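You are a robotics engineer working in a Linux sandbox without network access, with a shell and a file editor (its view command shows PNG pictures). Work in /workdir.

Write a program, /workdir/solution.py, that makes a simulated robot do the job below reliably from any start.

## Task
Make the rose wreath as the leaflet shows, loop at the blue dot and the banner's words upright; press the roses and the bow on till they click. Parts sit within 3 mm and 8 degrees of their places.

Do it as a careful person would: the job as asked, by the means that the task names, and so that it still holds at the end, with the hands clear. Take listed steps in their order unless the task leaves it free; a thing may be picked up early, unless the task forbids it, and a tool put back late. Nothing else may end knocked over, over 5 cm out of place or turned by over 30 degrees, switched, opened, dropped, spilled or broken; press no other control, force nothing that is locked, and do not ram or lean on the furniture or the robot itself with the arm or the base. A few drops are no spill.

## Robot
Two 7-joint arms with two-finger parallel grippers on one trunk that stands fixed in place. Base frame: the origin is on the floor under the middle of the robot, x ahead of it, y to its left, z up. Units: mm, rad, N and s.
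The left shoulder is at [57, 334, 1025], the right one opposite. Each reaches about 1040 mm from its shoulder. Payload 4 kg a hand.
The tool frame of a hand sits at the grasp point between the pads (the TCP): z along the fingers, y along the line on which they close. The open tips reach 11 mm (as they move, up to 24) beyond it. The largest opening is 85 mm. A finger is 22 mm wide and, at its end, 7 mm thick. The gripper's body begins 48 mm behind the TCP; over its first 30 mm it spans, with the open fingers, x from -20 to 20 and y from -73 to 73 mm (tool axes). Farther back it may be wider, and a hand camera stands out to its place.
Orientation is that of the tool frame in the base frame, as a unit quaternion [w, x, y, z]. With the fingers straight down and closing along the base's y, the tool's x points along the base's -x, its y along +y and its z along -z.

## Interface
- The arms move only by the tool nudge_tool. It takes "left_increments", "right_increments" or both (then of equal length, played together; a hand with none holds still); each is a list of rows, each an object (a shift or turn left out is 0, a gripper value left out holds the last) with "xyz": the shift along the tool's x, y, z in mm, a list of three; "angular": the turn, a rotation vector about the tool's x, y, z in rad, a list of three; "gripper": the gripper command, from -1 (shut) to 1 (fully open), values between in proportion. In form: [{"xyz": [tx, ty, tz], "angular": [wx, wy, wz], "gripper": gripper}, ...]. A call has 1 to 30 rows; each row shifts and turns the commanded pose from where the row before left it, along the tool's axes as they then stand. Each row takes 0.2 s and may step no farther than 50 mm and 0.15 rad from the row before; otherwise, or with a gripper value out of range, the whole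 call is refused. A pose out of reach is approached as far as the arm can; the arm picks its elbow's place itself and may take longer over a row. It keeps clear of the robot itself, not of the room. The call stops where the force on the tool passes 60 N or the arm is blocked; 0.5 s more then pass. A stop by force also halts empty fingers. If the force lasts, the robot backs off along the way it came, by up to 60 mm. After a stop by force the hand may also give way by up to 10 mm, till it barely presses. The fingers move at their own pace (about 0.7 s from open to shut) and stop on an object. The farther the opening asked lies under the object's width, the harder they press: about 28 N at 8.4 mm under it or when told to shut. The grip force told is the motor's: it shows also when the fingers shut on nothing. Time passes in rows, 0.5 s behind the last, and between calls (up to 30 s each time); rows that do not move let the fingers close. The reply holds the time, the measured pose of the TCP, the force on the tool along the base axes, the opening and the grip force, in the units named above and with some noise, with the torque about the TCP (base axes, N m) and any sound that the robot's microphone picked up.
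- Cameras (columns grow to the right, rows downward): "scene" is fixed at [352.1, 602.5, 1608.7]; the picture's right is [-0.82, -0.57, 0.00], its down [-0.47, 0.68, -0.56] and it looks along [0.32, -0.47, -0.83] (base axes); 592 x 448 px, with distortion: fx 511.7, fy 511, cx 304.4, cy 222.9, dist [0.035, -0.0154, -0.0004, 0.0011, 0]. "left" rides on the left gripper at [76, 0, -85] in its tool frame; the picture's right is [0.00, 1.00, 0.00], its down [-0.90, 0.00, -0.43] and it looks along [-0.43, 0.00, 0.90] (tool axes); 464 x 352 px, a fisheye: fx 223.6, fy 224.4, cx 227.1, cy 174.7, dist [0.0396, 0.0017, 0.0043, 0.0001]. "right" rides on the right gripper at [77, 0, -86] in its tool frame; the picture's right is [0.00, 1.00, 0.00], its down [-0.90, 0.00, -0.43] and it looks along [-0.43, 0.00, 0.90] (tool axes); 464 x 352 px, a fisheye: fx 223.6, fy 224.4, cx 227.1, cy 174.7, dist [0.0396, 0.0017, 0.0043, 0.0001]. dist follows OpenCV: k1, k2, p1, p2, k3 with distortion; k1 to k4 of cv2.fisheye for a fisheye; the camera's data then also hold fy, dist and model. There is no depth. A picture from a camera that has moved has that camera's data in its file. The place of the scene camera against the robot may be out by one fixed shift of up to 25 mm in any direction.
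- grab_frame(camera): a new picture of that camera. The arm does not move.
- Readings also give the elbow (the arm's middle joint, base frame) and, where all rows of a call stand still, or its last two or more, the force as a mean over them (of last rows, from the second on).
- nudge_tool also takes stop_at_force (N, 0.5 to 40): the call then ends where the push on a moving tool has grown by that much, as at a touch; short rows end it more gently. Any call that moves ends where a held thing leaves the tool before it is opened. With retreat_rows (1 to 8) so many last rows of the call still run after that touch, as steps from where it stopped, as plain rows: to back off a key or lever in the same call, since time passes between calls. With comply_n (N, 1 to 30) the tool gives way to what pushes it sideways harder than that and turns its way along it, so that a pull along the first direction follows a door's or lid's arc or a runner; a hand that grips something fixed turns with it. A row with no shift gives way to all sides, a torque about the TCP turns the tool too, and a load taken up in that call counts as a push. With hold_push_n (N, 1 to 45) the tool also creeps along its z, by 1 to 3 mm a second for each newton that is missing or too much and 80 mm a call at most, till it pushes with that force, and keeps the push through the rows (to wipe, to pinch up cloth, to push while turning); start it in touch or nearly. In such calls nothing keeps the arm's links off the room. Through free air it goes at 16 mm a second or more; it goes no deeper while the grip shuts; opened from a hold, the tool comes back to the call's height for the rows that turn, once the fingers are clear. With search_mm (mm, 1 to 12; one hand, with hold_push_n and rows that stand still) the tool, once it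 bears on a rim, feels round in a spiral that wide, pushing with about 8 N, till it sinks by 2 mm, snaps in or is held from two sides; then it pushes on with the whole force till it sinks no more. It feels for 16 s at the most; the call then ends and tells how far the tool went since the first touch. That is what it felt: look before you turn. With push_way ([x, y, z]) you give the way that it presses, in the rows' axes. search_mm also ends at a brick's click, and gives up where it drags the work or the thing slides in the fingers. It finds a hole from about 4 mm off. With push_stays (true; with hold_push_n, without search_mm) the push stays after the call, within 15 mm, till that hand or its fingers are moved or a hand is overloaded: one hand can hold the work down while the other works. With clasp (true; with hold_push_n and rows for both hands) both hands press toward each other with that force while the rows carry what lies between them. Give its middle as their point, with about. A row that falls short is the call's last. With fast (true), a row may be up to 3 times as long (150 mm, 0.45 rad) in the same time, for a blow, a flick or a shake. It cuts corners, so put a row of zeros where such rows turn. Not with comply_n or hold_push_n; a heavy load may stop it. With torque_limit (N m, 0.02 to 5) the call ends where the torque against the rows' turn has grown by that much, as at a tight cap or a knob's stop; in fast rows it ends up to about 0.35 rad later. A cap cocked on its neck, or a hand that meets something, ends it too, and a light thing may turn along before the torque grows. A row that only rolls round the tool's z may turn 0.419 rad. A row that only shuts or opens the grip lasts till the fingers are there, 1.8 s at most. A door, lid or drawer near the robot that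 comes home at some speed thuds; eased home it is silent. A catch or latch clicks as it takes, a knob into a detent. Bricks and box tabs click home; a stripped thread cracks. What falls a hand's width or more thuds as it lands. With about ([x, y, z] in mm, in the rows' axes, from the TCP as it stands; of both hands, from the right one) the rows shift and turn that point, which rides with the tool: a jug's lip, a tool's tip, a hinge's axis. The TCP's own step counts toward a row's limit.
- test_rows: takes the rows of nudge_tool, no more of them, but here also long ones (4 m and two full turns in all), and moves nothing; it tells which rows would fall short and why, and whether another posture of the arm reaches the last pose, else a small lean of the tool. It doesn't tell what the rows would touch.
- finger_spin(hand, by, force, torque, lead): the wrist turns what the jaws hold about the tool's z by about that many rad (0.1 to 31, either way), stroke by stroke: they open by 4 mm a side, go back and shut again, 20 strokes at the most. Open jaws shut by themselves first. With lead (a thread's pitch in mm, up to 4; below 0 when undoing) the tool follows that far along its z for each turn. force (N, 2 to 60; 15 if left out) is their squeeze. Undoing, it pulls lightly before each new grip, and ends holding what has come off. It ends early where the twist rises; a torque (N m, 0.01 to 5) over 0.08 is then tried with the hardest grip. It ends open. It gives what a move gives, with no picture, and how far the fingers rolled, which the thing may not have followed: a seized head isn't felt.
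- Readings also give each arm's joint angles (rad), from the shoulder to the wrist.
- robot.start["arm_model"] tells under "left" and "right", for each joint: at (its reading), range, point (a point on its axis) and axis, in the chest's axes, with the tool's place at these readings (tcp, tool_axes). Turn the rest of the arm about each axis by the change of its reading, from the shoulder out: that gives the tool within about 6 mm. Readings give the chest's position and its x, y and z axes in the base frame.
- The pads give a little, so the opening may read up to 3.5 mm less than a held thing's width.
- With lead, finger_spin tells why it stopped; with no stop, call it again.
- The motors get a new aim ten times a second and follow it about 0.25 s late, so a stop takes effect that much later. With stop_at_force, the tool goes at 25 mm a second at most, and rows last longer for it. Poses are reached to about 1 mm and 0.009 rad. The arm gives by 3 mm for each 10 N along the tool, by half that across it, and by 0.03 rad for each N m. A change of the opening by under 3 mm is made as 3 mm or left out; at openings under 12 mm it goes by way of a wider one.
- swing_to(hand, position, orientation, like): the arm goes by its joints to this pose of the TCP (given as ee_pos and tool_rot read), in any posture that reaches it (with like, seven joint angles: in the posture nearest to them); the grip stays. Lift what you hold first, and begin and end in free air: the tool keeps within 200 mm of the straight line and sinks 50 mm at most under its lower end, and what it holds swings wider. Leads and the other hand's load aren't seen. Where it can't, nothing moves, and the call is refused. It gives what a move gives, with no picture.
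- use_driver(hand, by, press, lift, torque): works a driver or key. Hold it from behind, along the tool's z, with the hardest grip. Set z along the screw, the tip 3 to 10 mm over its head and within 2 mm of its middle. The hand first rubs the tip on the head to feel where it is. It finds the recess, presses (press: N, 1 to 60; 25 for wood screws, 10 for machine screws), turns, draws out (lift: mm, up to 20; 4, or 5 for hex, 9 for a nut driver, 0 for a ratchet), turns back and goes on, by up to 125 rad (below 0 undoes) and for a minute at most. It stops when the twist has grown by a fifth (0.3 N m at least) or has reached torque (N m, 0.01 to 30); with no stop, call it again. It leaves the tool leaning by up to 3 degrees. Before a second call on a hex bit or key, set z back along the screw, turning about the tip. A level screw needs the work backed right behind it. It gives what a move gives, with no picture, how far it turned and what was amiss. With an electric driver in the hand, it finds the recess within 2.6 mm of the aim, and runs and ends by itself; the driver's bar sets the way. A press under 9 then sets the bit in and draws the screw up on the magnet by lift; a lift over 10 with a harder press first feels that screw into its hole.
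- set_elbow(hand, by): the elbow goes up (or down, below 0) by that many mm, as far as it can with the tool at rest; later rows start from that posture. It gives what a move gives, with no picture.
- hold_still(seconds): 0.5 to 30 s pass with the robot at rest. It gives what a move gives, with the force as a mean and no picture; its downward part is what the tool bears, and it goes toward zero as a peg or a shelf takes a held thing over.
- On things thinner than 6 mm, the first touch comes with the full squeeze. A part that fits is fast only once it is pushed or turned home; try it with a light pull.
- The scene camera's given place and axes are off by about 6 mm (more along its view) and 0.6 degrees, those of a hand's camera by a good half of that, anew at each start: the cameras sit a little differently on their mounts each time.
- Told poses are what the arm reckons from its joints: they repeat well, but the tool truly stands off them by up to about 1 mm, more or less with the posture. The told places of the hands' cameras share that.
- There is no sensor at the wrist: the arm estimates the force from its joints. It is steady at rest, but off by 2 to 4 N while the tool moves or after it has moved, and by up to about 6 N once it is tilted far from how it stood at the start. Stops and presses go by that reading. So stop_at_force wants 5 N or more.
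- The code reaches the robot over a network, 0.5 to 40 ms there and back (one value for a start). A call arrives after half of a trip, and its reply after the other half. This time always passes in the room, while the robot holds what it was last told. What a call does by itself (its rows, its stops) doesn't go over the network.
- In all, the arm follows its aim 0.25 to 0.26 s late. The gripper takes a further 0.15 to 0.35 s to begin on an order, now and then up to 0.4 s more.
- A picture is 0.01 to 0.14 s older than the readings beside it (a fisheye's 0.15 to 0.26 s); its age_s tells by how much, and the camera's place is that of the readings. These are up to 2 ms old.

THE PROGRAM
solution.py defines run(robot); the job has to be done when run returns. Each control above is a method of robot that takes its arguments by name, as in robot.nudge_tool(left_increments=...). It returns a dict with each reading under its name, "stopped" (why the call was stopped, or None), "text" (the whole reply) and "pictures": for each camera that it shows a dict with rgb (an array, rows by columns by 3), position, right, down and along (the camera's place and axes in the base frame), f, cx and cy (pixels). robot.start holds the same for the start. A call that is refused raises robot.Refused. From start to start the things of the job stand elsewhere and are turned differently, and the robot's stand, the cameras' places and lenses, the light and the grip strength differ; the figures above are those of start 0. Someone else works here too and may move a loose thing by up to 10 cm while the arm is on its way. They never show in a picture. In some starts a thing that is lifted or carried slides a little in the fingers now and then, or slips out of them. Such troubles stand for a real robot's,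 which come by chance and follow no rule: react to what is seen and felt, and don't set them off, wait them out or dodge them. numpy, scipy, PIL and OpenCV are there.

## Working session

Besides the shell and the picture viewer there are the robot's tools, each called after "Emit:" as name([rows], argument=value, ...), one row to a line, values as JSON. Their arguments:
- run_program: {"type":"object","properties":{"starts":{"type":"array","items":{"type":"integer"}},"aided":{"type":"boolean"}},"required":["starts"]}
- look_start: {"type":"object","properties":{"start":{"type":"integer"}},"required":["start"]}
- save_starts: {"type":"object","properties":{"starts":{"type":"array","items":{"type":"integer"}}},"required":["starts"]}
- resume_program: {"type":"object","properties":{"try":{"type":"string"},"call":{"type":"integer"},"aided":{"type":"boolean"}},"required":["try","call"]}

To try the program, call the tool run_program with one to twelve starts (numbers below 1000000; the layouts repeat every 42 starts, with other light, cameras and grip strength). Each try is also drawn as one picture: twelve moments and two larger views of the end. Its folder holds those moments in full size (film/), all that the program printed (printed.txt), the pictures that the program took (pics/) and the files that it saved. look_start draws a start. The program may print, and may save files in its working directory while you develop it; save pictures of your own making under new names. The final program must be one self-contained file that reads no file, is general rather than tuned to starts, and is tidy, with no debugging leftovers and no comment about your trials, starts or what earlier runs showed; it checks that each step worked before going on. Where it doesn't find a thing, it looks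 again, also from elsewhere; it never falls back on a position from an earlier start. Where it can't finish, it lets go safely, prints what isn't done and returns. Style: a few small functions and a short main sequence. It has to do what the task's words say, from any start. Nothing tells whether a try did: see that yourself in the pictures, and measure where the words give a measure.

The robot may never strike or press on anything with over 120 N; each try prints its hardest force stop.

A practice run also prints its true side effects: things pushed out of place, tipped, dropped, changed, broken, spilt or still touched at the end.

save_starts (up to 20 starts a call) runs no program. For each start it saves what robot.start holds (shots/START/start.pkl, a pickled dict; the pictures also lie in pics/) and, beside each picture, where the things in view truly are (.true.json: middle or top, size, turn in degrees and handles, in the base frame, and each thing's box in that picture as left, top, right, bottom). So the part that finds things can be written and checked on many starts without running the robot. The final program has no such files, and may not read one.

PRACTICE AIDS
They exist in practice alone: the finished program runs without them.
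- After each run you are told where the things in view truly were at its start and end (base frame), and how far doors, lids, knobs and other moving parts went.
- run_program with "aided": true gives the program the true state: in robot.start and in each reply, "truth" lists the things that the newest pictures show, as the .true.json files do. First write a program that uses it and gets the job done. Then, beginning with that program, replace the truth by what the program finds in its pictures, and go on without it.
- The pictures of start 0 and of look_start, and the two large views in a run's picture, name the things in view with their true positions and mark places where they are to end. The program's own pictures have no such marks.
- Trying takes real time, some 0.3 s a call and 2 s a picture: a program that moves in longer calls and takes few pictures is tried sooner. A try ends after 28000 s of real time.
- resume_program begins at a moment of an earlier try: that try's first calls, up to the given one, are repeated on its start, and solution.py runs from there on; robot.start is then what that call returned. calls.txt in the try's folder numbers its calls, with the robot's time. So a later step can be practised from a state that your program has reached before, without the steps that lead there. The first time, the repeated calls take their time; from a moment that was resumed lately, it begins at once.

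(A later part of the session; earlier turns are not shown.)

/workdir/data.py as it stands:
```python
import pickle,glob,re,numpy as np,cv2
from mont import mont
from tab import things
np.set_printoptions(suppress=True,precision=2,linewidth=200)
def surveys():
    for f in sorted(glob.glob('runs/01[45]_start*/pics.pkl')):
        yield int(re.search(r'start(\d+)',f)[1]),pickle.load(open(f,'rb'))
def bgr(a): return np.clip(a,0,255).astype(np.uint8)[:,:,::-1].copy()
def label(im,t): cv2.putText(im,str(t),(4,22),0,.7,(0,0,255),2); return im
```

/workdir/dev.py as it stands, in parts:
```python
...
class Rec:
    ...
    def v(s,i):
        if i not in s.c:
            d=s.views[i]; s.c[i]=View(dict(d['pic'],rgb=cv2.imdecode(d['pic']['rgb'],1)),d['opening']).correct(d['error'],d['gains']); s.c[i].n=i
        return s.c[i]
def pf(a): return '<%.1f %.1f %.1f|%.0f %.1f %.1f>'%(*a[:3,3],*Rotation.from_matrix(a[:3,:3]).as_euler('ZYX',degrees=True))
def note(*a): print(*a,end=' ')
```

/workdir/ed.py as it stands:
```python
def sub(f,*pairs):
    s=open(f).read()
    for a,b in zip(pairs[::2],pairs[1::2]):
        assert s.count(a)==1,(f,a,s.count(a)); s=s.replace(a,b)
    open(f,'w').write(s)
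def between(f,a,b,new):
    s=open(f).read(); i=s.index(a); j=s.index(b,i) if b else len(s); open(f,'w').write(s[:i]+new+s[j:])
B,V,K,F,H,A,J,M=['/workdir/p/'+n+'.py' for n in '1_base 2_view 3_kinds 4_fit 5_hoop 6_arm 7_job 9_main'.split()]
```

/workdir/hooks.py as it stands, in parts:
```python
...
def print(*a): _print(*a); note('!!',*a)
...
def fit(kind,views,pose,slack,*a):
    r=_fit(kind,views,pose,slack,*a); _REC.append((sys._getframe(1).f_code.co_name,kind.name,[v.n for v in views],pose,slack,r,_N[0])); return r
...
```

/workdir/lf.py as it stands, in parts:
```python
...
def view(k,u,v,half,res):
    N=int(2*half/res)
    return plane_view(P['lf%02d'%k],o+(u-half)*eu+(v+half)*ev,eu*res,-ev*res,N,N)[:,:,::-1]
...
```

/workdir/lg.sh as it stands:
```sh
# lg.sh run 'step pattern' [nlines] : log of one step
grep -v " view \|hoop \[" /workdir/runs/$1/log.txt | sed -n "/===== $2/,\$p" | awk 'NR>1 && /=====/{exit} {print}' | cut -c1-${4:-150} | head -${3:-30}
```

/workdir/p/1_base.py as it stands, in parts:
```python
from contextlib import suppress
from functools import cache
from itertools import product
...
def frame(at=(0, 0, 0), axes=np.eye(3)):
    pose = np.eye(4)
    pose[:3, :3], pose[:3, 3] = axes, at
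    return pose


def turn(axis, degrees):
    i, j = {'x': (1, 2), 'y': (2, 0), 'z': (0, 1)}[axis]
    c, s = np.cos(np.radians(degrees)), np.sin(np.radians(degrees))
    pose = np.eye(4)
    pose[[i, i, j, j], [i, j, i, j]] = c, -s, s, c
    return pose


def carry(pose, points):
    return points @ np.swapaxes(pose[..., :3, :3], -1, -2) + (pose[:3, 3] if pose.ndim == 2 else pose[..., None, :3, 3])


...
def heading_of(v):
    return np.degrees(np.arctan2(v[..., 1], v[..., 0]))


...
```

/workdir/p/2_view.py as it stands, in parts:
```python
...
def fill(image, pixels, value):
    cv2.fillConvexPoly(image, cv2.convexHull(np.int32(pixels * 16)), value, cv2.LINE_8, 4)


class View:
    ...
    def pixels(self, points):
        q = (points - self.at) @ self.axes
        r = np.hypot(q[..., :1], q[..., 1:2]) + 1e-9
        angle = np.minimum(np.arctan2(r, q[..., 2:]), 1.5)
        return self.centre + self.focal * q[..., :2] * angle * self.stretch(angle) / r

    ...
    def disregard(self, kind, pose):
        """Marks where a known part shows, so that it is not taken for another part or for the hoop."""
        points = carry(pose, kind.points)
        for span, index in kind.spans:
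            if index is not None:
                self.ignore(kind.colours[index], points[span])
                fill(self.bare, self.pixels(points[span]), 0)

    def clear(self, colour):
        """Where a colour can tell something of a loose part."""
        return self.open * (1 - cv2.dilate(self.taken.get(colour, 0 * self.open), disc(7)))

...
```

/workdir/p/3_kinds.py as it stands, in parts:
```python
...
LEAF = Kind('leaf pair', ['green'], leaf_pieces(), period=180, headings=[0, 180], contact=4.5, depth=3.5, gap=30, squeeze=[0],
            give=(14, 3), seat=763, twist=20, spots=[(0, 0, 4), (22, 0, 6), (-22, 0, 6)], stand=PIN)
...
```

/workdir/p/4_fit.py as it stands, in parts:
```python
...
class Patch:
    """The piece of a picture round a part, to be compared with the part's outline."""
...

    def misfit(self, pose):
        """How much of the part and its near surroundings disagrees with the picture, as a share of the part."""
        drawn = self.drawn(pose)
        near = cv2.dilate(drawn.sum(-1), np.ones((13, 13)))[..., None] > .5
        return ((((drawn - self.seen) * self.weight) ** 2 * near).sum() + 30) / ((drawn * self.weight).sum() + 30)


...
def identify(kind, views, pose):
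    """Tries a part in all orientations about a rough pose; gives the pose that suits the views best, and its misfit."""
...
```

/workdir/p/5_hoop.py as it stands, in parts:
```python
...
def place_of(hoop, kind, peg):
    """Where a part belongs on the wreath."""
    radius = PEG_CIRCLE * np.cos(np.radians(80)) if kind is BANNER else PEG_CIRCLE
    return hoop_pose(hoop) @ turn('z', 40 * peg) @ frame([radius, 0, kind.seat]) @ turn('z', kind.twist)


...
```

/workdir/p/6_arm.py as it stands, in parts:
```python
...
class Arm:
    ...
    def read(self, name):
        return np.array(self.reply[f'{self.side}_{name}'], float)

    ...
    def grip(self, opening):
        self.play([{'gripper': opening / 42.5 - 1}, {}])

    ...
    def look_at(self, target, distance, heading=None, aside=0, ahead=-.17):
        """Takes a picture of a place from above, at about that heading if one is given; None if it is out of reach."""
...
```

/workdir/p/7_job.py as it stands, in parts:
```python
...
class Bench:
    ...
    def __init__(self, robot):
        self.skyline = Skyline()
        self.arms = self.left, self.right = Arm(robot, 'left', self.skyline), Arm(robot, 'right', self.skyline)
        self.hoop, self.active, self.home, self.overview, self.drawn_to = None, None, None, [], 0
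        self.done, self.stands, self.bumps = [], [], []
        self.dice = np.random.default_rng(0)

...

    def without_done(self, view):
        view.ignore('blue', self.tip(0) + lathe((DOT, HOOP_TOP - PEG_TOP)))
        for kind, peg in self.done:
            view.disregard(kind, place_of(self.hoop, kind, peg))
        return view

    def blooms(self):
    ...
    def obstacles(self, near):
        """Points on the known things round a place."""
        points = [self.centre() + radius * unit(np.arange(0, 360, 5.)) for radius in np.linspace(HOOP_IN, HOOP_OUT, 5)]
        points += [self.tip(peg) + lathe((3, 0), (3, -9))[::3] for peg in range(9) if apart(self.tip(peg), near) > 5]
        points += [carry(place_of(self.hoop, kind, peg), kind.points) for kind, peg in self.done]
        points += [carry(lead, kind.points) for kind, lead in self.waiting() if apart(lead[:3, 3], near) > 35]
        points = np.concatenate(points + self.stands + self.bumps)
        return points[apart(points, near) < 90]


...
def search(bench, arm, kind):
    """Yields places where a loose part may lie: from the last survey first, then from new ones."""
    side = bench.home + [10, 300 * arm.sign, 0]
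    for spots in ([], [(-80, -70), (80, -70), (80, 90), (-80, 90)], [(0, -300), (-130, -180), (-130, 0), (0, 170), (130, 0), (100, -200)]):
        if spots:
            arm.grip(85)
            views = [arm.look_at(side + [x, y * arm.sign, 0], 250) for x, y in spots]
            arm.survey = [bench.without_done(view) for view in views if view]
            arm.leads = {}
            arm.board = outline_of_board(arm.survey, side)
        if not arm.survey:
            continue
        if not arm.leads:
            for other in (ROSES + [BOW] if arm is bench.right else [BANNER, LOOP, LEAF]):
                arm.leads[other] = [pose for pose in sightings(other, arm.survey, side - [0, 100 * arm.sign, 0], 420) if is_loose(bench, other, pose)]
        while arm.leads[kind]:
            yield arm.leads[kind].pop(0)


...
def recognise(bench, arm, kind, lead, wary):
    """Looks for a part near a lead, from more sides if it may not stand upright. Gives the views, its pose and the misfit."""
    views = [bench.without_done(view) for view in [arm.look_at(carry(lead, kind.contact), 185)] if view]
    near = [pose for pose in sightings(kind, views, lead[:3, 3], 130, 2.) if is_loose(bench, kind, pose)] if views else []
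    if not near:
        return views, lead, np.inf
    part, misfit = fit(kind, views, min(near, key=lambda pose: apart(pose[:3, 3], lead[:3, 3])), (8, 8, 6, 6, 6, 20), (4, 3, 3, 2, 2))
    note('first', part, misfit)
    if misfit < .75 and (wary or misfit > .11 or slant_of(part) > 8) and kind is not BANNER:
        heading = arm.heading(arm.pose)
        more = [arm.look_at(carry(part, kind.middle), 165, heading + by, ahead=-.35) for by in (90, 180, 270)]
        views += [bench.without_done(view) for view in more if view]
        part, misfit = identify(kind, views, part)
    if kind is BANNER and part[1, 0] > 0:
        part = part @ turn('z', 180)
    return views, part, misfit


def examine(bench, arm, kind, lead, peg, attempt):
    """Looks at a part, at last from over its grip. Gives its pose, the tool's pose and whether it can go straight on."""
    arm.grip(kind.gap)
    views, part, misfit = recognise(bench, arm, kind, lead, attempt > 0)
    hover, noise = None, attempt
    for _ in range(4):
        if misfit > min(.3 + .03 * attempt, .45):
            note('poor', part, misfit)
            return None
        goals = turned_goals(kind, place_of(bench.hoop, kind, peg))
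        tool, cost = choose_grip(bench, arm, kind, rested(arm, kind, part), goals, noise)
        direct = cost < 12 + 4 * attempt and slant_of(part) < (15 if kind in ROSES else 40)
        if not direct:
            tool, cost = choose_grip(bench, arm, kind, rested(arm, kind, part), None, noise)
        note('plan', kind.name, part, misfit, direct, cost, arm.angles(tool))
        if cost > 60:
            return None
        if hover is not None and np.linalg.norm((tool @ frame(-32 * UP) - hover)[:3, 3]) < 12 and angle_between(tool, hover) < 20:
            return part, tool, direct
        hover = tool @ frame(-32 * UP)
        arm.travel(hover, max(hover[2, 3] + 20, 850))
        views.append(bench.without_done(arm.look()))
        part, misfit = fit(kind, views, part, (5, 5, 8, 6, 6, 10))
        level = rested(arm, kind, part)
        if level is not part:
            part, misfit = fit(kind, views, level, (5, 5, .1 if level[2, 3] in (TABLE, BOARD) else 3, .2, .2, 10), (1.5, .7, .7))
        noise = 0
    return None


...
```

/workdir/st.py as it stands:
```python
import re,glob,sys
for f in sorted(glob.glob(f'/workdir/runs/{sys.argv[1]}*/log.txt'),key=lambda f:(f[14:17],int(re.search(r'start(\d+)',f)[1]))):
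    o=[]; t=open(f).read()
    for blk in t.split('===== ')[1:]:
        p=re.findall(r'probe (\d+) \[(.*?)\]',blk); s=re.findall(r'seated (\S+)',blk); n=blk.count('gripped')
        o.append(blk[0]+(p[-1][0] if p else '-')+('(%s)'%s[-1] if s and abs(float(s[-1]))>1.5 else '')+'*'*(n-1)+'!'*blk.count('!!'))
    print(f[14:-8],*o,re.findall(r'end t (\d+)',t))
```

```bash
cd /workdir; python st.py 043; grep -h '!!' runs/043*/log.txt | cut -c1-140
```

```text
043_start9 b0 l0 l2 l0 l0 l1 l0 l0 l0 l0***!! w0 w0 p0 p0 y0 y0* r0 r3 b4 ['983']
043_start10 b0 l0 l4 l3 l0 l0 l0 l0 l-******!!!!!!!!! ['1427']
043_start11 b0 l0*! l0*! l0 l4 l0 l0*! l0 l0 l0 w0 w0 p0 p0* y0 y0 r0**! r5 b4 ['1078']
043_start12 b0*! l0 l0 l0 l0 l0 l0 l0 l0*! l0 w0 w0 p0* p0* y0*! y0 r0 r0 b0* ['1063']
c262 !! Peg 7: the left arm was stopped: TEST DROP.
c365 !! Peg 7: the leaf pair is not in the fingers.
c499 !! Peg 7: the leaf pair is not in the fingers.
c674 !! Peg 7: no loose leaf pair is to be seen.
c778 !! Peg 7: the leaf pair is not in the fingers.
c816 !! Peg 7: the leaf pair is not in the fingers.
c841 !! Peg 7: the leaf pair is not in the fingers.
c977 !! Peg 7: the leaf pair is not in the fingers.
c978 !! Stopped: the leaf pair for peg 7 could not be put on
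c77 !! Peg 0: the left arm was stopped: TEST DROP.
c122 !! Peg 1: the left arm was stopped: TEST DROP.
c253 !! Peg 5: the left arm was stopped: TEST DROP.
c597 !! Peg 4: the right arm was stopped: TEST DROP.
c69 !! Peg 0: the left arm was stopped: stopped in row 8 (left hand): the held thing left the tool; the commanded pose is now the measured o
c265 !! Peg 7: the left arm was stopped: TEST DROP.
c528 !! Peg 3: the right arm was stopped: TEST DROP.
c281 !! Peg 8: the left arm was stopped: TEST DROP.
c303 !! Peg 8: the left arm was stopped: TEST DROP.
```

```bash
cd /workdir; sh lg.sh 043_start10 'leaf pair 7' 200 | grep -v 'peg \[\|check' | head -60; cat vv.py | head -20; grep ' view ' runs/043_start10/log.txt | awk -F'[c ]+' '$2>262 && $2<370' | cut -c1-90 | head -24
```

```text
c250 ===== leaf pair 7 t 353.10
c253 first <567.4 392.2 763.1|90.6 0.7 0.1> 0.06
c253 plan leaf pair <567.4 392.2 763.1|90.6 0.7 0.1> 0.06 True 0.30 [90.6 -5.0 -0.1]
c255 plan leaf pair <567.4 392.3 762.2|90.4 0.0 -0.0> 0.07 True 0.23 [90.4 -5.0 -0.0]
c260 gripped 16.00 45.10
c262 !! Peg 7: the left arm was stopped: TEST DROP.
c271 first <570.9 306.6 767.8|89.7 -2.3 -1.7> 0.28
c278 tries (0.503, 9) (0.509, 8) (0.51, 174) (0.511, 8) (0.513, 171) (0.514, 7) (0.516, 6) (0.524, 13)
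c278 poor <571.8 307.1 768.5|93.4 5.5 -7.3> 0.50
c281 first <569.1 310.7 772.6|99.6 -0.4 -4.6> 0.40
c287 tries (0.514, 7) (0.516, 9) (0.521, 6) (0.522, 6) (0.523, 7) (0.524, 173) (0.525, 174) (0.526, 6)
c287 poor <571.9 308.2 769.9|93.6 5.8 -4.4> 0.51
c291 first <842.9 565.7 768.0|76.1 10.7 -6.9> 0.37
c297 tries (0.316, 78) (0.336, 127) (0.362, 137) (0.364, 62) (0.37, 131) (0.375, 129) (0.389, 72) (0.403, 59)
c297 plan leaf pair <827.8 550.1 791.9|73.7 26.7 -76.6> 0.32 False 13.73 [112.9 2.9 -56.7]
c299 plan leaf pair <824.5 546.5 796.5|72.8 26.9 -80.7> 0.28 False 13.75 [129.1 27.9 -54.3]
c301 poor <827.3 548.6 793.3|74.0 26.1 -80.5> 0.69
c302 poor <1094.0 552.0 764.0|168.0 0.0 0.0> inf
c305 first <826.0 491.4 762.9|36.0 15.9 0.8> 0.55
c311 tries (0.551, 106) (0.562, 56) (0.564, 62) (0.57, 57) (0.578, 43) (0.58, 65) (0.594, 142) (0.614, 42)
c311 poor <828.7 498.5 765.2|81.6 32.1 109.8> 0.55
c323 first <568.8 304.8 781.4|93.5 -2.5 0.2> 0.31
c329 tries (0.444, 5) (0.447, 7) (0.448, 6) (0.453, 6) (0.455, 5) (0.456, 4) (0.456, 175) (0.458, 4)
c329 poor <572.2 309.3 775.2|93.4 5.1 -0.6> 0.44
c333 first <845.2 567.6 768.1|77.4 12.4 -5.5> 0.41
c339 tries (0.371, 123) (0.375, 131) (0.376, 134) (0.377, 51) (0.378, 135) (0.381, 132) (0.382, 133) (0.386, 136)
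c339 poor <832.1 563.5 784.9|-99.1 -21.9 -126.9> 0.37
c342 first <792.0 587.5 770.3|98.1 8.0 -2.9> 0.42
c348 tries (0.325, 77) (0.379, 70) (0.384, 67) (0.384, 113) (0.386, 112) (0.386, 119) (0.39, 108) (0.39, 132)
c348 plan leaf pair <788.5 575.3 785.2|-3.5 53.0 68.2> 0.32 False 6.58 [122.3 40.6 -16.2]
c350 poor <792.2 579.2 778.8|-8.0 52.2 66.5> 0.59
c353 first <898.5 569.6 764.0|100.9 5.8 3.4> 0.48
c359 tries (0.314, 35) (0.341, 153) (0.619, 150) (0.656, 153) (0.664, 157) (0.715, 147) (0.749, 141) (0.758, 149)
c359 plan leaf pair <896.4 579.1 764.7|70.6 24.7 -27.1> 0.31 False 9.41 [83.0 -1.6 -34.5]
c361 plan leaf pair <901.3 580.9 760.7|72.4 25.2 -29.1> 0.32 False 9.45 [86.0 -1.0 -36.1]
c364 gripped 0.00 32.90
c365 !! Peg 7: the leaf pair is not in the fingers.
c374 first <845.4 563.9 762.3|74.8 11.0 -1.8> 0.32
c380 tries (0.277, 49) (0.281, 41) (0.282, 43) (0.282, 49) (0.286, 65) (0.289, 53) (0.295, 41) (0.353, 99)
c380 plan leaf pair <857.1 574.6 757.9|-96.1 -10.7 48.6> 0.28 False 21.42 [98.1 6.7 -26.8]
c382 poor <859.9 577.2 754.0|-94.1 -9.1 47.4> 0.47
c385 first <846.4 567.5 765.1|75.3 13.7 -3.3> 0.31
c391 tries (0.231, 109) (0.243, 61) (0.249, 108) (0.251, 68) (0.268, 109) (0.269, 63) (0.276, 61) (0.298, 132)
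c391 plan leaf pair <847.6 559.8 774.4|0.5 57.2 127.0> 0.23 False 10.76 [55.3 6.4 -33.2]
c393 poor <848.4 561.5 772.7|3.0 57.7 125.8> 0.61
c396 first <828.6 494.0 761.0|38.2 15.0 -0.7> 0.52
c402 tries (0.504, 68) (0.522, 115) (0.527, 142) (0.528, 76) (0.53, 76) (0.539, 115) (0.562, 32) (0.566, 80)
c402 poor <817.7 479.8 783.4|-157.4 -32.7 -63.8> 0.50
c403 poor <1079.0 528.0 764.0|96.0 0.0 0.0> inf
c415 first <568.7 304.6 781.9|93.7 -2.3 1.9> 0.31
c421 tries (0.465, 7) (0.469, 10) (0.47, 8) (0.471, 7) (0.472, 7) (0.478, 7) (0.479, 173) (0.48, 172)
c421 poor <572.0 310.6 773.1|94.4 7.0 -1.7> 0.47
c425 first <848.7 570.2 766.4|79.7 11.4 -3.5> 0.32
c431 tries (0.311, 141) (0.323, 42) (0.334, 155) (0.34, 49) (0.341, 49) (0.349, 132) (0.362, 51) (0.362, 54)
c431 plan leaf pair <849.2 577.2 767.8|80.6 12.1 143.4> 0.31 False 39.23 [95.5 15.0 -24.9]
c433 poor <850.9 579.1 764.7|84.0 10.6 144.5> 0.55
c436 first <796.2 586.3 767.9|95.5 11.1 -0.9> 0.46
c442 tries (0.455, 80) (0.456, 82) (0.469, 86) (0.474, 139) (0.567, 129) (0.573, 125) (0.584, 42) (0.587, 41)
c442 poor <795.4 582.6 774.8|-10.7 52.7 74.8> 0.46
c445 first <827.2 493.8 756.6|36.3 12.7 -1.7> 0.61
# vv.py run:view ... : whole pictures
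from dev import *
import sys
A=[];RR={}
for a in sys.argv[1:]:
    r,i=a.split(':'); R=RR.setdefault(r,None) or Rec(r); RR[r]=R
    for j in i.split(','): A.append(label(bgr(R.v(int(j)).rgb),r[9:]+' v'+j))
mont(A,'v/a.png',3,1)
c266    view 70 left [615.3 52.5 962.3] [102.8 -0.4 0.1]
c268    view 71 left [631.5 -16.6 859.4] [102.8 -0.1 -0.1]
c271    view 72 left [574.8 274.5 851.9] [102.8 -0.1 -0.1]
c273    view 73 left [553.1 302.9 849.5] [192.6 -0.3 0.1]
c275    view 74 left [571.0 287.5 849.5] [267.6 -0.0 0.2]
c278    view 75 left [576.1 309.0 851.8] [27.8 4.7 -8.7]
c281    view 76 left [594.1 313.3 872.3] [27.8 4.7 -9.1]
c283    view 77 left [560.5 327.7 854.4] [117.6 0.2 0.0]
c285    view 78 left [552.4 302.2 854.0] [207.7 0.0 0.1]
c287    view 79 left [569.1 291.5 854.2] [267.6 -0.1 -0.3]
c291    view 80 left [834.0 546.1 840.5] [42.5 20.3 -22.3]
c293    view 81 left [826.1 550.9 848.9] [42.5 20.3 -22.2]
c295    view 82 left [826.8 551.9 848.1] [42.5 20.3 -22.2]
c297    view 83 left [825.9 551.5 848.6] [42.5 20.3 -22.2]
c299    view 84 left [773.3 531.1 832.2] [112.7 3.2 -56.8]
c301    view 85 left [779.7 526.6 822.5] [129.0 28.1 -54.4]
c305    view 86 left [812.9 488.0 875.5] [50.7 23.4 -19.1]
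c307    view 87 left [812.8 475.0 843.1] [50.8 23.4 -19.1]
c309    view 88 left [809.4 479.0 843.4] [35.9 17.6 -24.3]
c311    view 89 left [808.9 478.5 843.2] [35.9 17.6 -24.3]
c314    view 90 left [633.7 262.1 921.8] [35.9 0.1 0.0]
c316    view 91 left [746.9 227.8 923.8] [35.7 11.8 -16.5]
c318    view 92 left [746.6 389.0 923.8] [35.7 11.7 -16.5]
c320    view 93 left [627.6 428.1 922.0] [50.5 0.0 0.0]
```

```bash
cd /workdir; python vv.py 043_start10:72,73,74,80,86,92
```

```text
(no output)
```

View /workdir/v/a.png

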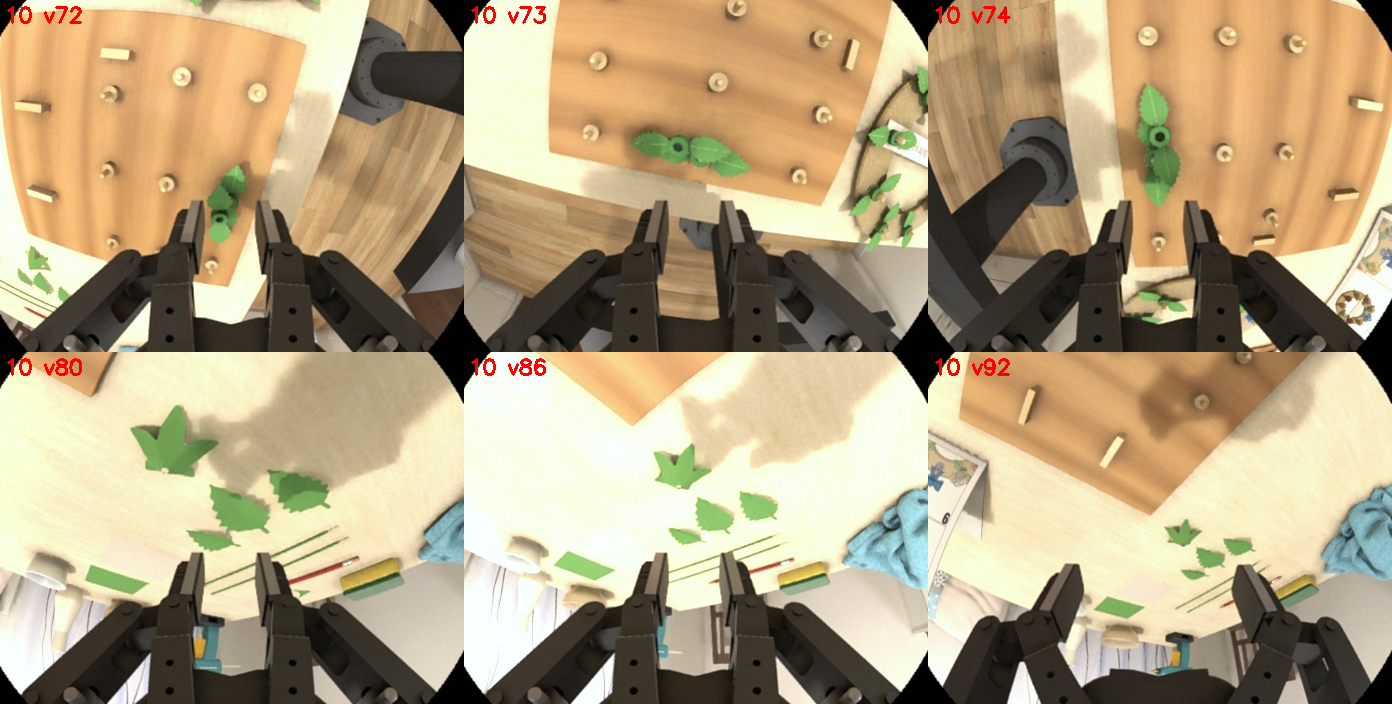

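```bash
cd /workdir; python - <<'E'
from ed import *
sub(B,'from functools import cache','from copy import deepcopy\nfrom functools import cache')
sub(V,'''                fill(self.bare, self.pixels(points[span]), 0)
''','''                fill(self.bare, self.pixels(points[span]), 0)
        return self
''')
sub(F,'''    def misfit(self, pose):
        """How much of the part and its near surroundings disagrees with the picture, as a share of the part."""
        drawn = self.drawn(pose)
''','''    def misfit(self, *poses):
        """How much of the part and its near surroundings disagrees with the picture, as a share of the part."""
        drawn = np.max([self.drawn(pose) for pose in poses], 0)
''')
s=open(F).read().rstrip('\n')+'''


def untangle(kind, views, pose):
    """Explains what shows about a pose as two parts lying across each other; gives their poses, the upper first, and the misfit."""
    level = frame(pose[:3, 3]) @ turn('z', heading_of(pose[:3, 0]))
    guesses = [level @ frame([x, y, 0]) @ turn('z', by) for x, y, by in product(range(-48, 49, 6), range(-30, 31, 5), range(0, 180, 12))]
    patch = Patch(views[0], kind, pose, 70)
    seen = (patch.seen * patch.weight)[::2, ::2].ravel()
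    drawn = np.array([(patch.drawn(guess) * patch.weight)[::2, ::2].ravel() for guess in guesses])
    inside = np.argsort(drawn @ (1 - seen) / (drawn.sum(1) + 1))[:150]
    errors = [np.square(np.maximum(drawn[index], drawn[inside]) - seen).sum(1) for index in inside]
    pair = [guesses[inside[index]] for index in np.unravel_index(np.argmin(errors), np.shape(errors))]
    for _ in range(6):
        rest = [deepcopy(view).disregard(kind, pair[0]) for view in views]
        pair = [fit(kind, rest, pair[1], (5, 5, 6, 8, 8, 10), (3, 2, 1.5, 1.5))[0], pair[0]]
    return sorted(pair, key=lambda part: -part[2, 3]), max(Patch(view, kind, pose, 70).misfit(*pair) for view in views)


'''
open(F,'w').write(s)
sub(J,'self.done, self.stands, self.bumps = [], [], []','self.done, self.stands, self.bumps, self.beneath = [], [], [], []')
sub(J,'''        for kind, peg in self.done:
            view.disregard(kind, place_of(self.hoop, kind, peg))
        return view
''','''        for kind, pose in self.known():
            view.disregard(kind, pose)
        return view
''')
sub(J,'''    def without_done(self, view):''','''    def known(self):
        """The parts on the wreath, and any that lies under the part being fetched, with their poses."""
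        return [(kind, place_of(self.hoop, kind, peg)) for kind, peg in self.done] + self.beneath

    def without_done(self, view):''')
sub(J,'''        points += [carry(place_of(self.hoop, kind, peg), kind.points) for kind, peg in self.done]
''','''        points += [carry(pose, kind.points) for kind, pose in self.known()]
''')
sub(J,'''        part, misfit = identify(kind, views, part)
''','''        part, misfit = identify(kind, views, part)
        if kind is LEAF and misfit > .2:
            (upper, lower), both = untangle(kind, views, part)
            note('untangle', upper, lower, both, misfit)
            if both < min(.25, .6 * misfit):
                bench.beneath.append((kind, lower))
                return [view.disregard(kind, lower) for view in views], upper, both
''')
sub(J,'''    arm.grip(kind.gap)
    views, part, misfit = recognise''','''    arm.grip(kind.gap)
    bench.beneath.clear()
    views, part, misfit = recognise''')
sub(J,'''            arm.grip(85)
            views = [arm.look_at(side''','''            arm.grip(85)
            bench.beneath.clear()
            views = [arm.look_at(side''')
E
cat > t33.py <<'E'
from dev import *
import time
R=Rec('043_start10')
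for f in R.fits:
    if f[0]=='identify' and f[4][2]==20 and f[6]<430:
        vs=[R.v(i) for i in f[2]]; t=time.time()
        (a,b),m=untangle(LEAF,vs,f[5][0]); print(f[2],pf(f[5][0]),'%.2f'%f[5][1],pf(a),pf(b),'%.2f'%m,round(time.time()-t,1))
E
python t33.py
```

```text
[72, 73, 74, 75] <572.0 307.3 767.9|93 3.7 -3.9> 0.52 <574.4 317.7 766.3|101 12.8 -4.7> <568.8 299.5 764.6|94 15.0 2.6> 0.05 1.9
[76, 77, 78, 79] <572.1 309.0 769.2|94 5.4 -2.1> 0.53 <574.3 317.8 766.0|101 12.4 -3.0> <569.1 299.7 764.5|94 14.9 0.6> 0.03 2.0
[80, 81, 82, 83] <833.2 558.6 779.5|72 19.6 -25.6> 0.43 <821.1 513.8 785.2|75 4.7 -14.2> <813.6 566.7 781.7|175 -6.7 -39.5> 0.38 1.5
[86, 87, 88, 89] <829.8 493.9 763.3|33 17.8 6.4> 0.61 <833.0 528.1 765.8|90 -34.0 -24.8> <843.2 516.4 758.3|97 -12.9 -23.3> 0.46 1.7
[94, 95, 96, 97] <571.4 307.6 773.7|93 4.4 6.7> 0.47 <574.1 317.8 765.7|101 13.3 -2.6> <569.0 299.5 763.4|94 14.5 -1.9> 0.03 2.2
[98, 99, 100, 101] <841.6 562.3 775.1|78 17.2 -26.8> 0.43 <829.8 515.1 785.5|84 -10.4 -32.9> <821.2 580.5 770.2|170 1.5 -42.3> 0.56 1.6
[102, 103, 104, 105] <791.0 580.3 776.2|84 24.6 -14.6> 0.47 <806.2 566.7 787.2|147 -1.4 -34.7> <816.3 573.7 775.2|-162 -4.9 -8.4> 0.33 1.6
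[107, 108, 109, 110] <899.0 579.7 758.8|77 19.0 -4.8> 0.40 <869.2 579.6 767.4|169 6.9 -41.0> <859.7 566.5 765.5|-135 -1.7 -7.8> 0.30 1.5
[114, 115, 116, 117] <854.6 570.5 755.4|80 8.6 -12.6> 0.35 <837.5 519.3 768.4|-107 8.6 18.5> <828.0 584.9 758.1|-180 -0.8 -39.1> 0.53 1.9
[119, 120, 121, 122] <849.7 566.5 763.0|77 13.1 -13.7> 0.35 <831.6 516.6 781.6|75 -4.3 -24.2> <818.5 575.0 773.3|-174 -11.5 -39.8> 0.40 1.9
[124, 125, 126, 127] <820.8 480.5 779.3|39 21.5 8.1> 0.55 <828.8 506.6 779.9|105 -32.5 -8.7> <830.7 513.1 765.7|57 -7.9 25.6> 0.33 1.6
[132, 133, 134, 135] <571.2 308.1 772.7|93 5.7 6.3> 0.49 <574.2 317.5 766.2|101 13.0 -3.1> <569.0 299.4 764.1|94 14.6 -1.3> 0.03 2.2
```

```bash
cd /workdir; wc -l p/*; cat build.sh; cat hooks.py; cat p/1_base.py p/2_view.py
```

```text
  105 p/1_base.py
  123 p/2_view.py
   83 p/3_kinds.py
  126 p/4_fit.py
  140 p/5_hoop.py
  169 p/6_arm.py
  586 p/7_job.py
   13 p/9_main.py
 1345 total
cd /workdir; cat p/*.py hooks.py > solution.py; python -c "import solution" && rm -f log.txt; wc -l solution.py


# ---- development hooks
import pickle, sys, traceback
_LOG=open('log.txt','w'); _REC=[]; _R=[None]; _N=[0]; _T=[0]
def _f(a):
    if isinstance(a,np.ndarray) and a.shape==(4,4):
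        return '<%.1f %.1f %.1f|%.1f %.1f %.1f>'%(*a[:3,3],*Rotation.from_matrix(a[:3,:3]).as_euler('ZYX',degrees=True))
    if isinstance(a,np.ndarray) and a.ndim: return '['+' '.join('%.1f'%v for v in a.ravel())+']'
    if isinstance(a,(float,np.floating,np.ndarray)): return '%.2f'%a
    return str(a)
def note(*a): _LOG.write('c%d '%_N[0]+' '.join(map(_f,a))+'\n'); _LOG.flush()
_print=print
def print(*a): _print(*a); note('!!',*a)
class _Robot:
    def __init__(s,r): s.r=r; s.start=r.start; s.Refused=r.Refused; s.pic=0
    def __getattr__(s,n):
        def f(**k):
            _N[0]+=1; r=getattr(s.r,n)(**k); _R[0]=r; _T[0]=r.get('time',_T[0])
            if n!='grab_frame' and n!='test_rows' and (r.get('stopped') or 'heard' in r or 'out of reach' in r['text']): note('   event',r.get('stopped'),r.get('heard'),('OOR '+' '.join(l for l in r['text'].split('\n') if 'out of reach' in l)[:400]+str(r['left_joint angles'])+str(r['right_joint angles']))*('out of reach' in r['text']))
            return r
        return f
_VIEWS=[]
_look=Arm.look
def look(s):
    v=_look(s); v.n=len(_VIEWS); p=_R[0]['pictures'][s.side]
    _VIEWS.append(dict(pic=dict(p,rgb=cv2.imencode('.png',p['rgb'])[1]),opening=v.opening,error=s.error,gains=s.gains,side=s.side,truth=_R[0].get('truth'),call=_N[0])); note('   view',v.n,s.side,v.tool[:3,3],s.angles(v.tool)); return v
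Arm.look=look
_fit=fit
def fit(kind,views,pose,slack,*a):
    r=_fit(kind,views,pose,slack,*a); _REC.append((sys._getframe(1).f_code.co_name,kind.name,[v.n for v in views],pose,slack,r,_N[0])); return r
_fh=fit_hoop
def fit_hoop(views,hoop,*a,**k):
    r=_fh(views,hoop,*a,**k); note('hoop',[v.n for v in views],r[0],r[1]); return r
_put=put_on
def put_on(bench,kind,peg):
    note('=====',kind.name,peg,'t',_T[0]); _B[0]=bench; _put(bench,kind,peg)
_B=[None]
_run=run
import os
DROP=0.15
_dice=np.random.default_rng()
_play=Arm.play
def play(s,rows,**k):
    fn=sys._getframe(2).f_code.co_name, sys._getframe(3).f_code.co_name
    if DROP and fn==('travel','line_up') and len(rows)>8 and s.holding() and _dice.random()<DROP:
        n=int(_dice.integers(max(2,len(rows)//3),len(rows)-1)); op=float(s.read('opening'))+14
        rows=[dict(r) for r in rows[:n+1]]; rows[max(0,n-2)]['gripper']=op/42.5-1
        _play(s,rows); s.pose=s.measured(); s.reply=dict(s.reply,stopped='TEST DROP'); return False
    return _play(s,rows,**k)
Arm.play=play
def run(robot):
    try: _run(_Robot(robot))
    except Exception: _print(traceback.format_exc()[-900:]); note('!! CRASH',traceback.format_exc())
    note('end t',_T[0])
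    pickle.dump(dict(views=_VIEWS,fits=_REC,sky=_B[0] and _B[0].skyline.height,hoop=_B[0] and _B[0].hoop),open('rec.pkl','wb'))
from contextlib import suppress
from copy import deepcopy
from functools import cache
from itertools import product

import cv2
import numpy as np
from scipy import ndimage
from scipy.optimize import least_squares
from scipy.spatial.transform import Rotation

TABLE, BOARD, HOOP_TOP, PEG_TOP = 750., 756., 760., 780.5
HOOP_OUT, HOOP_IN, PEG_CIRCLE, DOT = 114., 70.8, 92., 11.7
SHOULDER = {'left': np.array([60., 330., 1025.]), 'right': np.array([60., -330., 1025.])}
UP = np.array([0., 0., 1.])
DOWN = np.diag([-1., 1., -1.])
ELBOW_UP = [-.4, .5, -.9, 1.5, .4, 1.4, 2.5]
CAMERA_AT = np.array([76.8, 0., -85.5])
CAMERA_AXES = Rotation.from_euler('zy', [90, -25.485], degrees=True).as_matrix()


class Trouble(Exception):
    """A step did not go as expected."""


# ---------------------------------------------------------------- geometry

def frame(at=(0, 0, 0), axes=np.eye(3)):
    pose = np.eye(4)
    pose[:3, :3], pose[:3, 3] = axes, at
    return pose


def turn(axis, degrees):
    i, j = {'x': (1, 2), 'y': (2, 0), 'z': (0, 1)}[axis]
    c, s = np.cos(np.radians(degrees)), np.sin(np.radians(degrees))
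    pose = np.eye(4)
    pose[[i, i, j, j], [i, j, i, j]] = c, -s, s, c
    return pose


def carry(pose, points):
    return points @ np.swapaxes(pose[..., :3, :3], -1, -2) + (pose[:3, 3] if pose.ndim == 2 else pose[..., None, :3, 3])


def raised(pose, by):
    return frame(by * UP) @ pose


def tool_pose(at, heading, tilt=0, lean=0):
    """Fingers down, turned to a heading, tilted about their closing line and leant across it."""
    return frame(at) @ turn('z', heading) @ turn('y', -tilt) @ turn('x', lean) @ frame(axes=DOWN)


def unit(degrees):
    a = np.radians(degrees)
    return np.stack([np.cos(a), np.sin(a), 0 * a], -1)


def heading_of(v):
    return np.degrees(np.arctan2(v[..., 1], v[..., 0]))


def slant_of(pose):
    return np.degrees(np.arccos(np.clip(pose[..., 2, 2], -1, 1)))


def wrapped(degrees, period=360):
    return (degrees + period / 2) % period - period / 2


def angle_between(a, b):
    return np.degrees(np.arccos(np.clip(((a * b)[..., :3, :3].sum((-1, -2)) - 1) / 2, -1, 1)))


def apart(a, b):
    return np.linalg.norm((np.asarray(a) - b)[..., :2], axis=-1)


def box(xs, ys, zs):
    return np.array(list(product(xs, ys, zs)), float)


def lathe(*rings):
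    return np.concatenate([r * unit(np.arange(0, 360, 20.)) + z * UP for r, z in rings])


def level_grid(low, high, z, step):
    x, y = np.meshgrid(np.arange(low[0], high[0], step), np.arange(low[1], high[1], step), indexing='ij')
    return np.stack([x, y, np.full_like(x, z)], -1)


def tip_reach(opening):
    return np.interp(opening, [0, 16, 30, 44, 60, 85], [24.1, 24.3, 23.6, 22.1, 18.9, 10.8])


def finger_pieces(opening):
    """Convex pieces that hold the fingers, in the tool frame."""
    y, z = opening / 2, tip_reach(opening)
    one = [box((-11, 11), (y, y + 7), (z - 38, z)),
           np.r_[box((-8, 8), (y + 6, y + 12), (z - 7,)), box((-13, 13), (y + 4, y + 19), (z - 44,))],
           np.r_[box((-15, 15), (y + 3, y + 36), (z - 46,)), box((-19, 19), (7, 52 + y / 2), (-72,))]]
    return one + [piece * [1, -1, 1] for piece in one]


# ---------------------------------------------------------------- pictures

def ramp(value, low, high):
    return np.clip((value - low) / (high - low), 0, 1)


def fill(image, pixels, value):
    cv2.fillConvexPoly(image, cv2.convexHull(np.int32(pixels * 16)), value, cv2.LINE_8, 4)


class View:
    """One picture of a hand camera, with the means to go between pixels and places."""

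    def __init__(self, picture, opening):
        self.raw = picture['rgb'].astype(np.float32)
        self.focal = np.array([picture['f'], picture['fy']])
        self.centre = np.array([picture['cx'], picture['cy']])
        self.dist, self.opening = picture['dist'], opening
        axes = np.array([picture['right'], picture['down'], picture['along']]).T
        self.tool = frame(picture['position'], Rotation.from_matrix(axes @ CAMERA_AXES.T).as_matrix()) @ frame(-CAMERA_AT)
        self.correct(np.zeros(6), np.ones(3))

    def mount(self, error):
        """Applies the error of the camera's mount: three shifts in mm and three turns in 1/100 rad."""
        self.at = carry(self.tool, CAMERA_AT + error[:3])
        self.axes = self.tool[:3, :3] @ Rotation.from_rotvec(error[3:] / 100).as_matrix() @ CAMERA_AXES
        return self

    def correct(self, error, gains):
        self.mount(error)
        self.rgb, self.masks, self.taken = self.raw * np.float32(gains), {}, {}
        v, u = np.indices(self.raw.shape[:2])
        hidden = np.uint8((np.hypot(u - self.centre[0], v - self.centre[1]) > 240) | (v > 305))
        for piece in finger_pieces(self.opening):
            fill(hidden, self.pixels(carry(self.tool, piece)), 1)
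        hidden[[0, -1]] = hidden[:, [0, -1]] = 1
        self.open = np.float32(1 - cv2.dilate(hidden, np.ones((5, 5))))
        self.bare = self.open.copy()
        return self

    def stretch(self, angle):
        return np.polyval([*self.dist[::-1], 1], angle * angle)

    def pixels(self, points):
        q = (points - self.at) @ self.axes
        r = np.hypot(q[..., :1], q[..., 1:2]) + 1e-9
        angle = np.minimum(np.arctan2(r, q[..., 2:]), 1.5)
        return self.centre + self.focal * q[..., :2] * angle * self.stretch(angle) / r

    def on_level(self, pixels, z):
        q = (pixels - self.centre) / self.focal
        angle = r = np.hypot(q[..., :1], q[..., 1:]) + 1e-9
        for _ in range(5):
            angle = r / self.stretch(angle)
        ray = np.concatenate([q / r * np.sin(angle), np.cos(angle)], -1) @ self.axes.T
        return self.at + ray * (z - self.at[2]) / ray[..., 2:]

    def sample(self, image, points):
        uv = np.float32(self.pixels(points))
        flat = uv.reshape(-1, uv.shape[-2], 2)
        return cv2.remap(image, flat[..., 0], flat[..., 1], cv2.INTER_LINEAR).reshape(uv.shape[:-1] + image.shape[2:])

    def ignore(self, colour, points):
        fill(self.taken.setdefault(colour, np.zeros_like(self.open)), self.pixels(points), 1)

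    def disregard(self, kind, pose):
        """Marks where a known part shows, so that it is not taken for another part or for the hoop."""
        points = carry(pose, kind.points)
        for span, index in kind.spans:
            if index is not None:
                self.ignore(kind.colours[index], points[span])
                fill(self.bare, self.pixels(points[span]), 0)
        return self

    def clear(self, colour):
        """Where a colour can tell something of a loose part."""
        return self.open * (1 - cv2.dilate(self.taken.get(colour, 0 * self.open), disc(7)))

    def mask(self, colour):
        """How much each pixel has of a colour, from 0 to 1."""
        if colour not in self.masks:
            red, green, blue = np.moveaxis(cv2.GaussianBlur(self.rgb, (0, 0), .7), -1, 0)
            light = red + green + blue + 6
            self.masks[colour] = np.float32(COLOURS[colour]((red - green) / light, (blue - green) / light, np.log(light)))
        return self.masks[colour]


def disc(size):
    return cv2.getStructuringElement(cv2.MORPH_ELLIPSE, (size, size))


def closed(image, kernel):
    return cv2.morphologyEx(image, cv2.MORPH_CLOSE, kernel)


def opened(image, kernel):
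    return cv2.morphologyEx(image, cv2.MORPH_OPEN, kernel)


def white_petals(a, b, light):
    """They have the table's hue, but are full of edges, and either amid the board or dark and with fine folds."""
    hue = ramp(a - b, .21, .15) * ramp(abs(a - .04), .07, .04) * ramp(b, -.03, -.05)
    edges = cv2.erode(closed(cv2.GaussianBlur(np.hypot(*np.gradient(light)), (0, 0), 1), disc(15)), disc(5))
    folds = hue * ramp(closed(light, disc(9)) - light, .02, .06)
    dark = ramp(light - np.percentile(light, 90), -.2, -.5) * cv2.dilate(opened(closed(folds, disc(13)), disc(11)), disc(7))
    amid = closed(opened(COLOURS['board'](a, b, light), disc(7)), np.ones((61, 61)))
    return opened(closed(hue * ramp(edges, .012, .028) * np.maximum(dark, amid), disc(5)), disc(7))


# a and b are the shares by which red and blue exceed green, light is the logarithm of the brightness
COLOURS = {
    'green': lambda a, b, light: ramp(a, .01, -.08) * ramp(b, -.03, -.07),
    'blue': lambda a, b, light: ramp(b - a, -.04, .12) * ramp(b, -.08, -.03),
    'yellow': lambda a, b, light: ramp(b, -.13, -.21) * ramp(a, 0, .04),
    'reddish': lambda a, b, light: ramp(a + b, .02, .09) * ramp(a, .03, .07),
    'deep red': lambda a, b, light: ramp(a, .26, .34),
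    'white': white_petals,
    'paper': lambda a, b, light: ramp(b, -.055, -.038) * ramp(a, -.05, -.02) * ramp(a, .10, .06),
    'table': lambda a, b, light: ramp(a - b, .18, .15) * ramp(light - np.percentile(light, 90), -1., -.8),
    'board': lambda a, b, light: ramp(abs(a - .13), .06, .04) * ramp(abs(b + .12), .055, .04),
}
```

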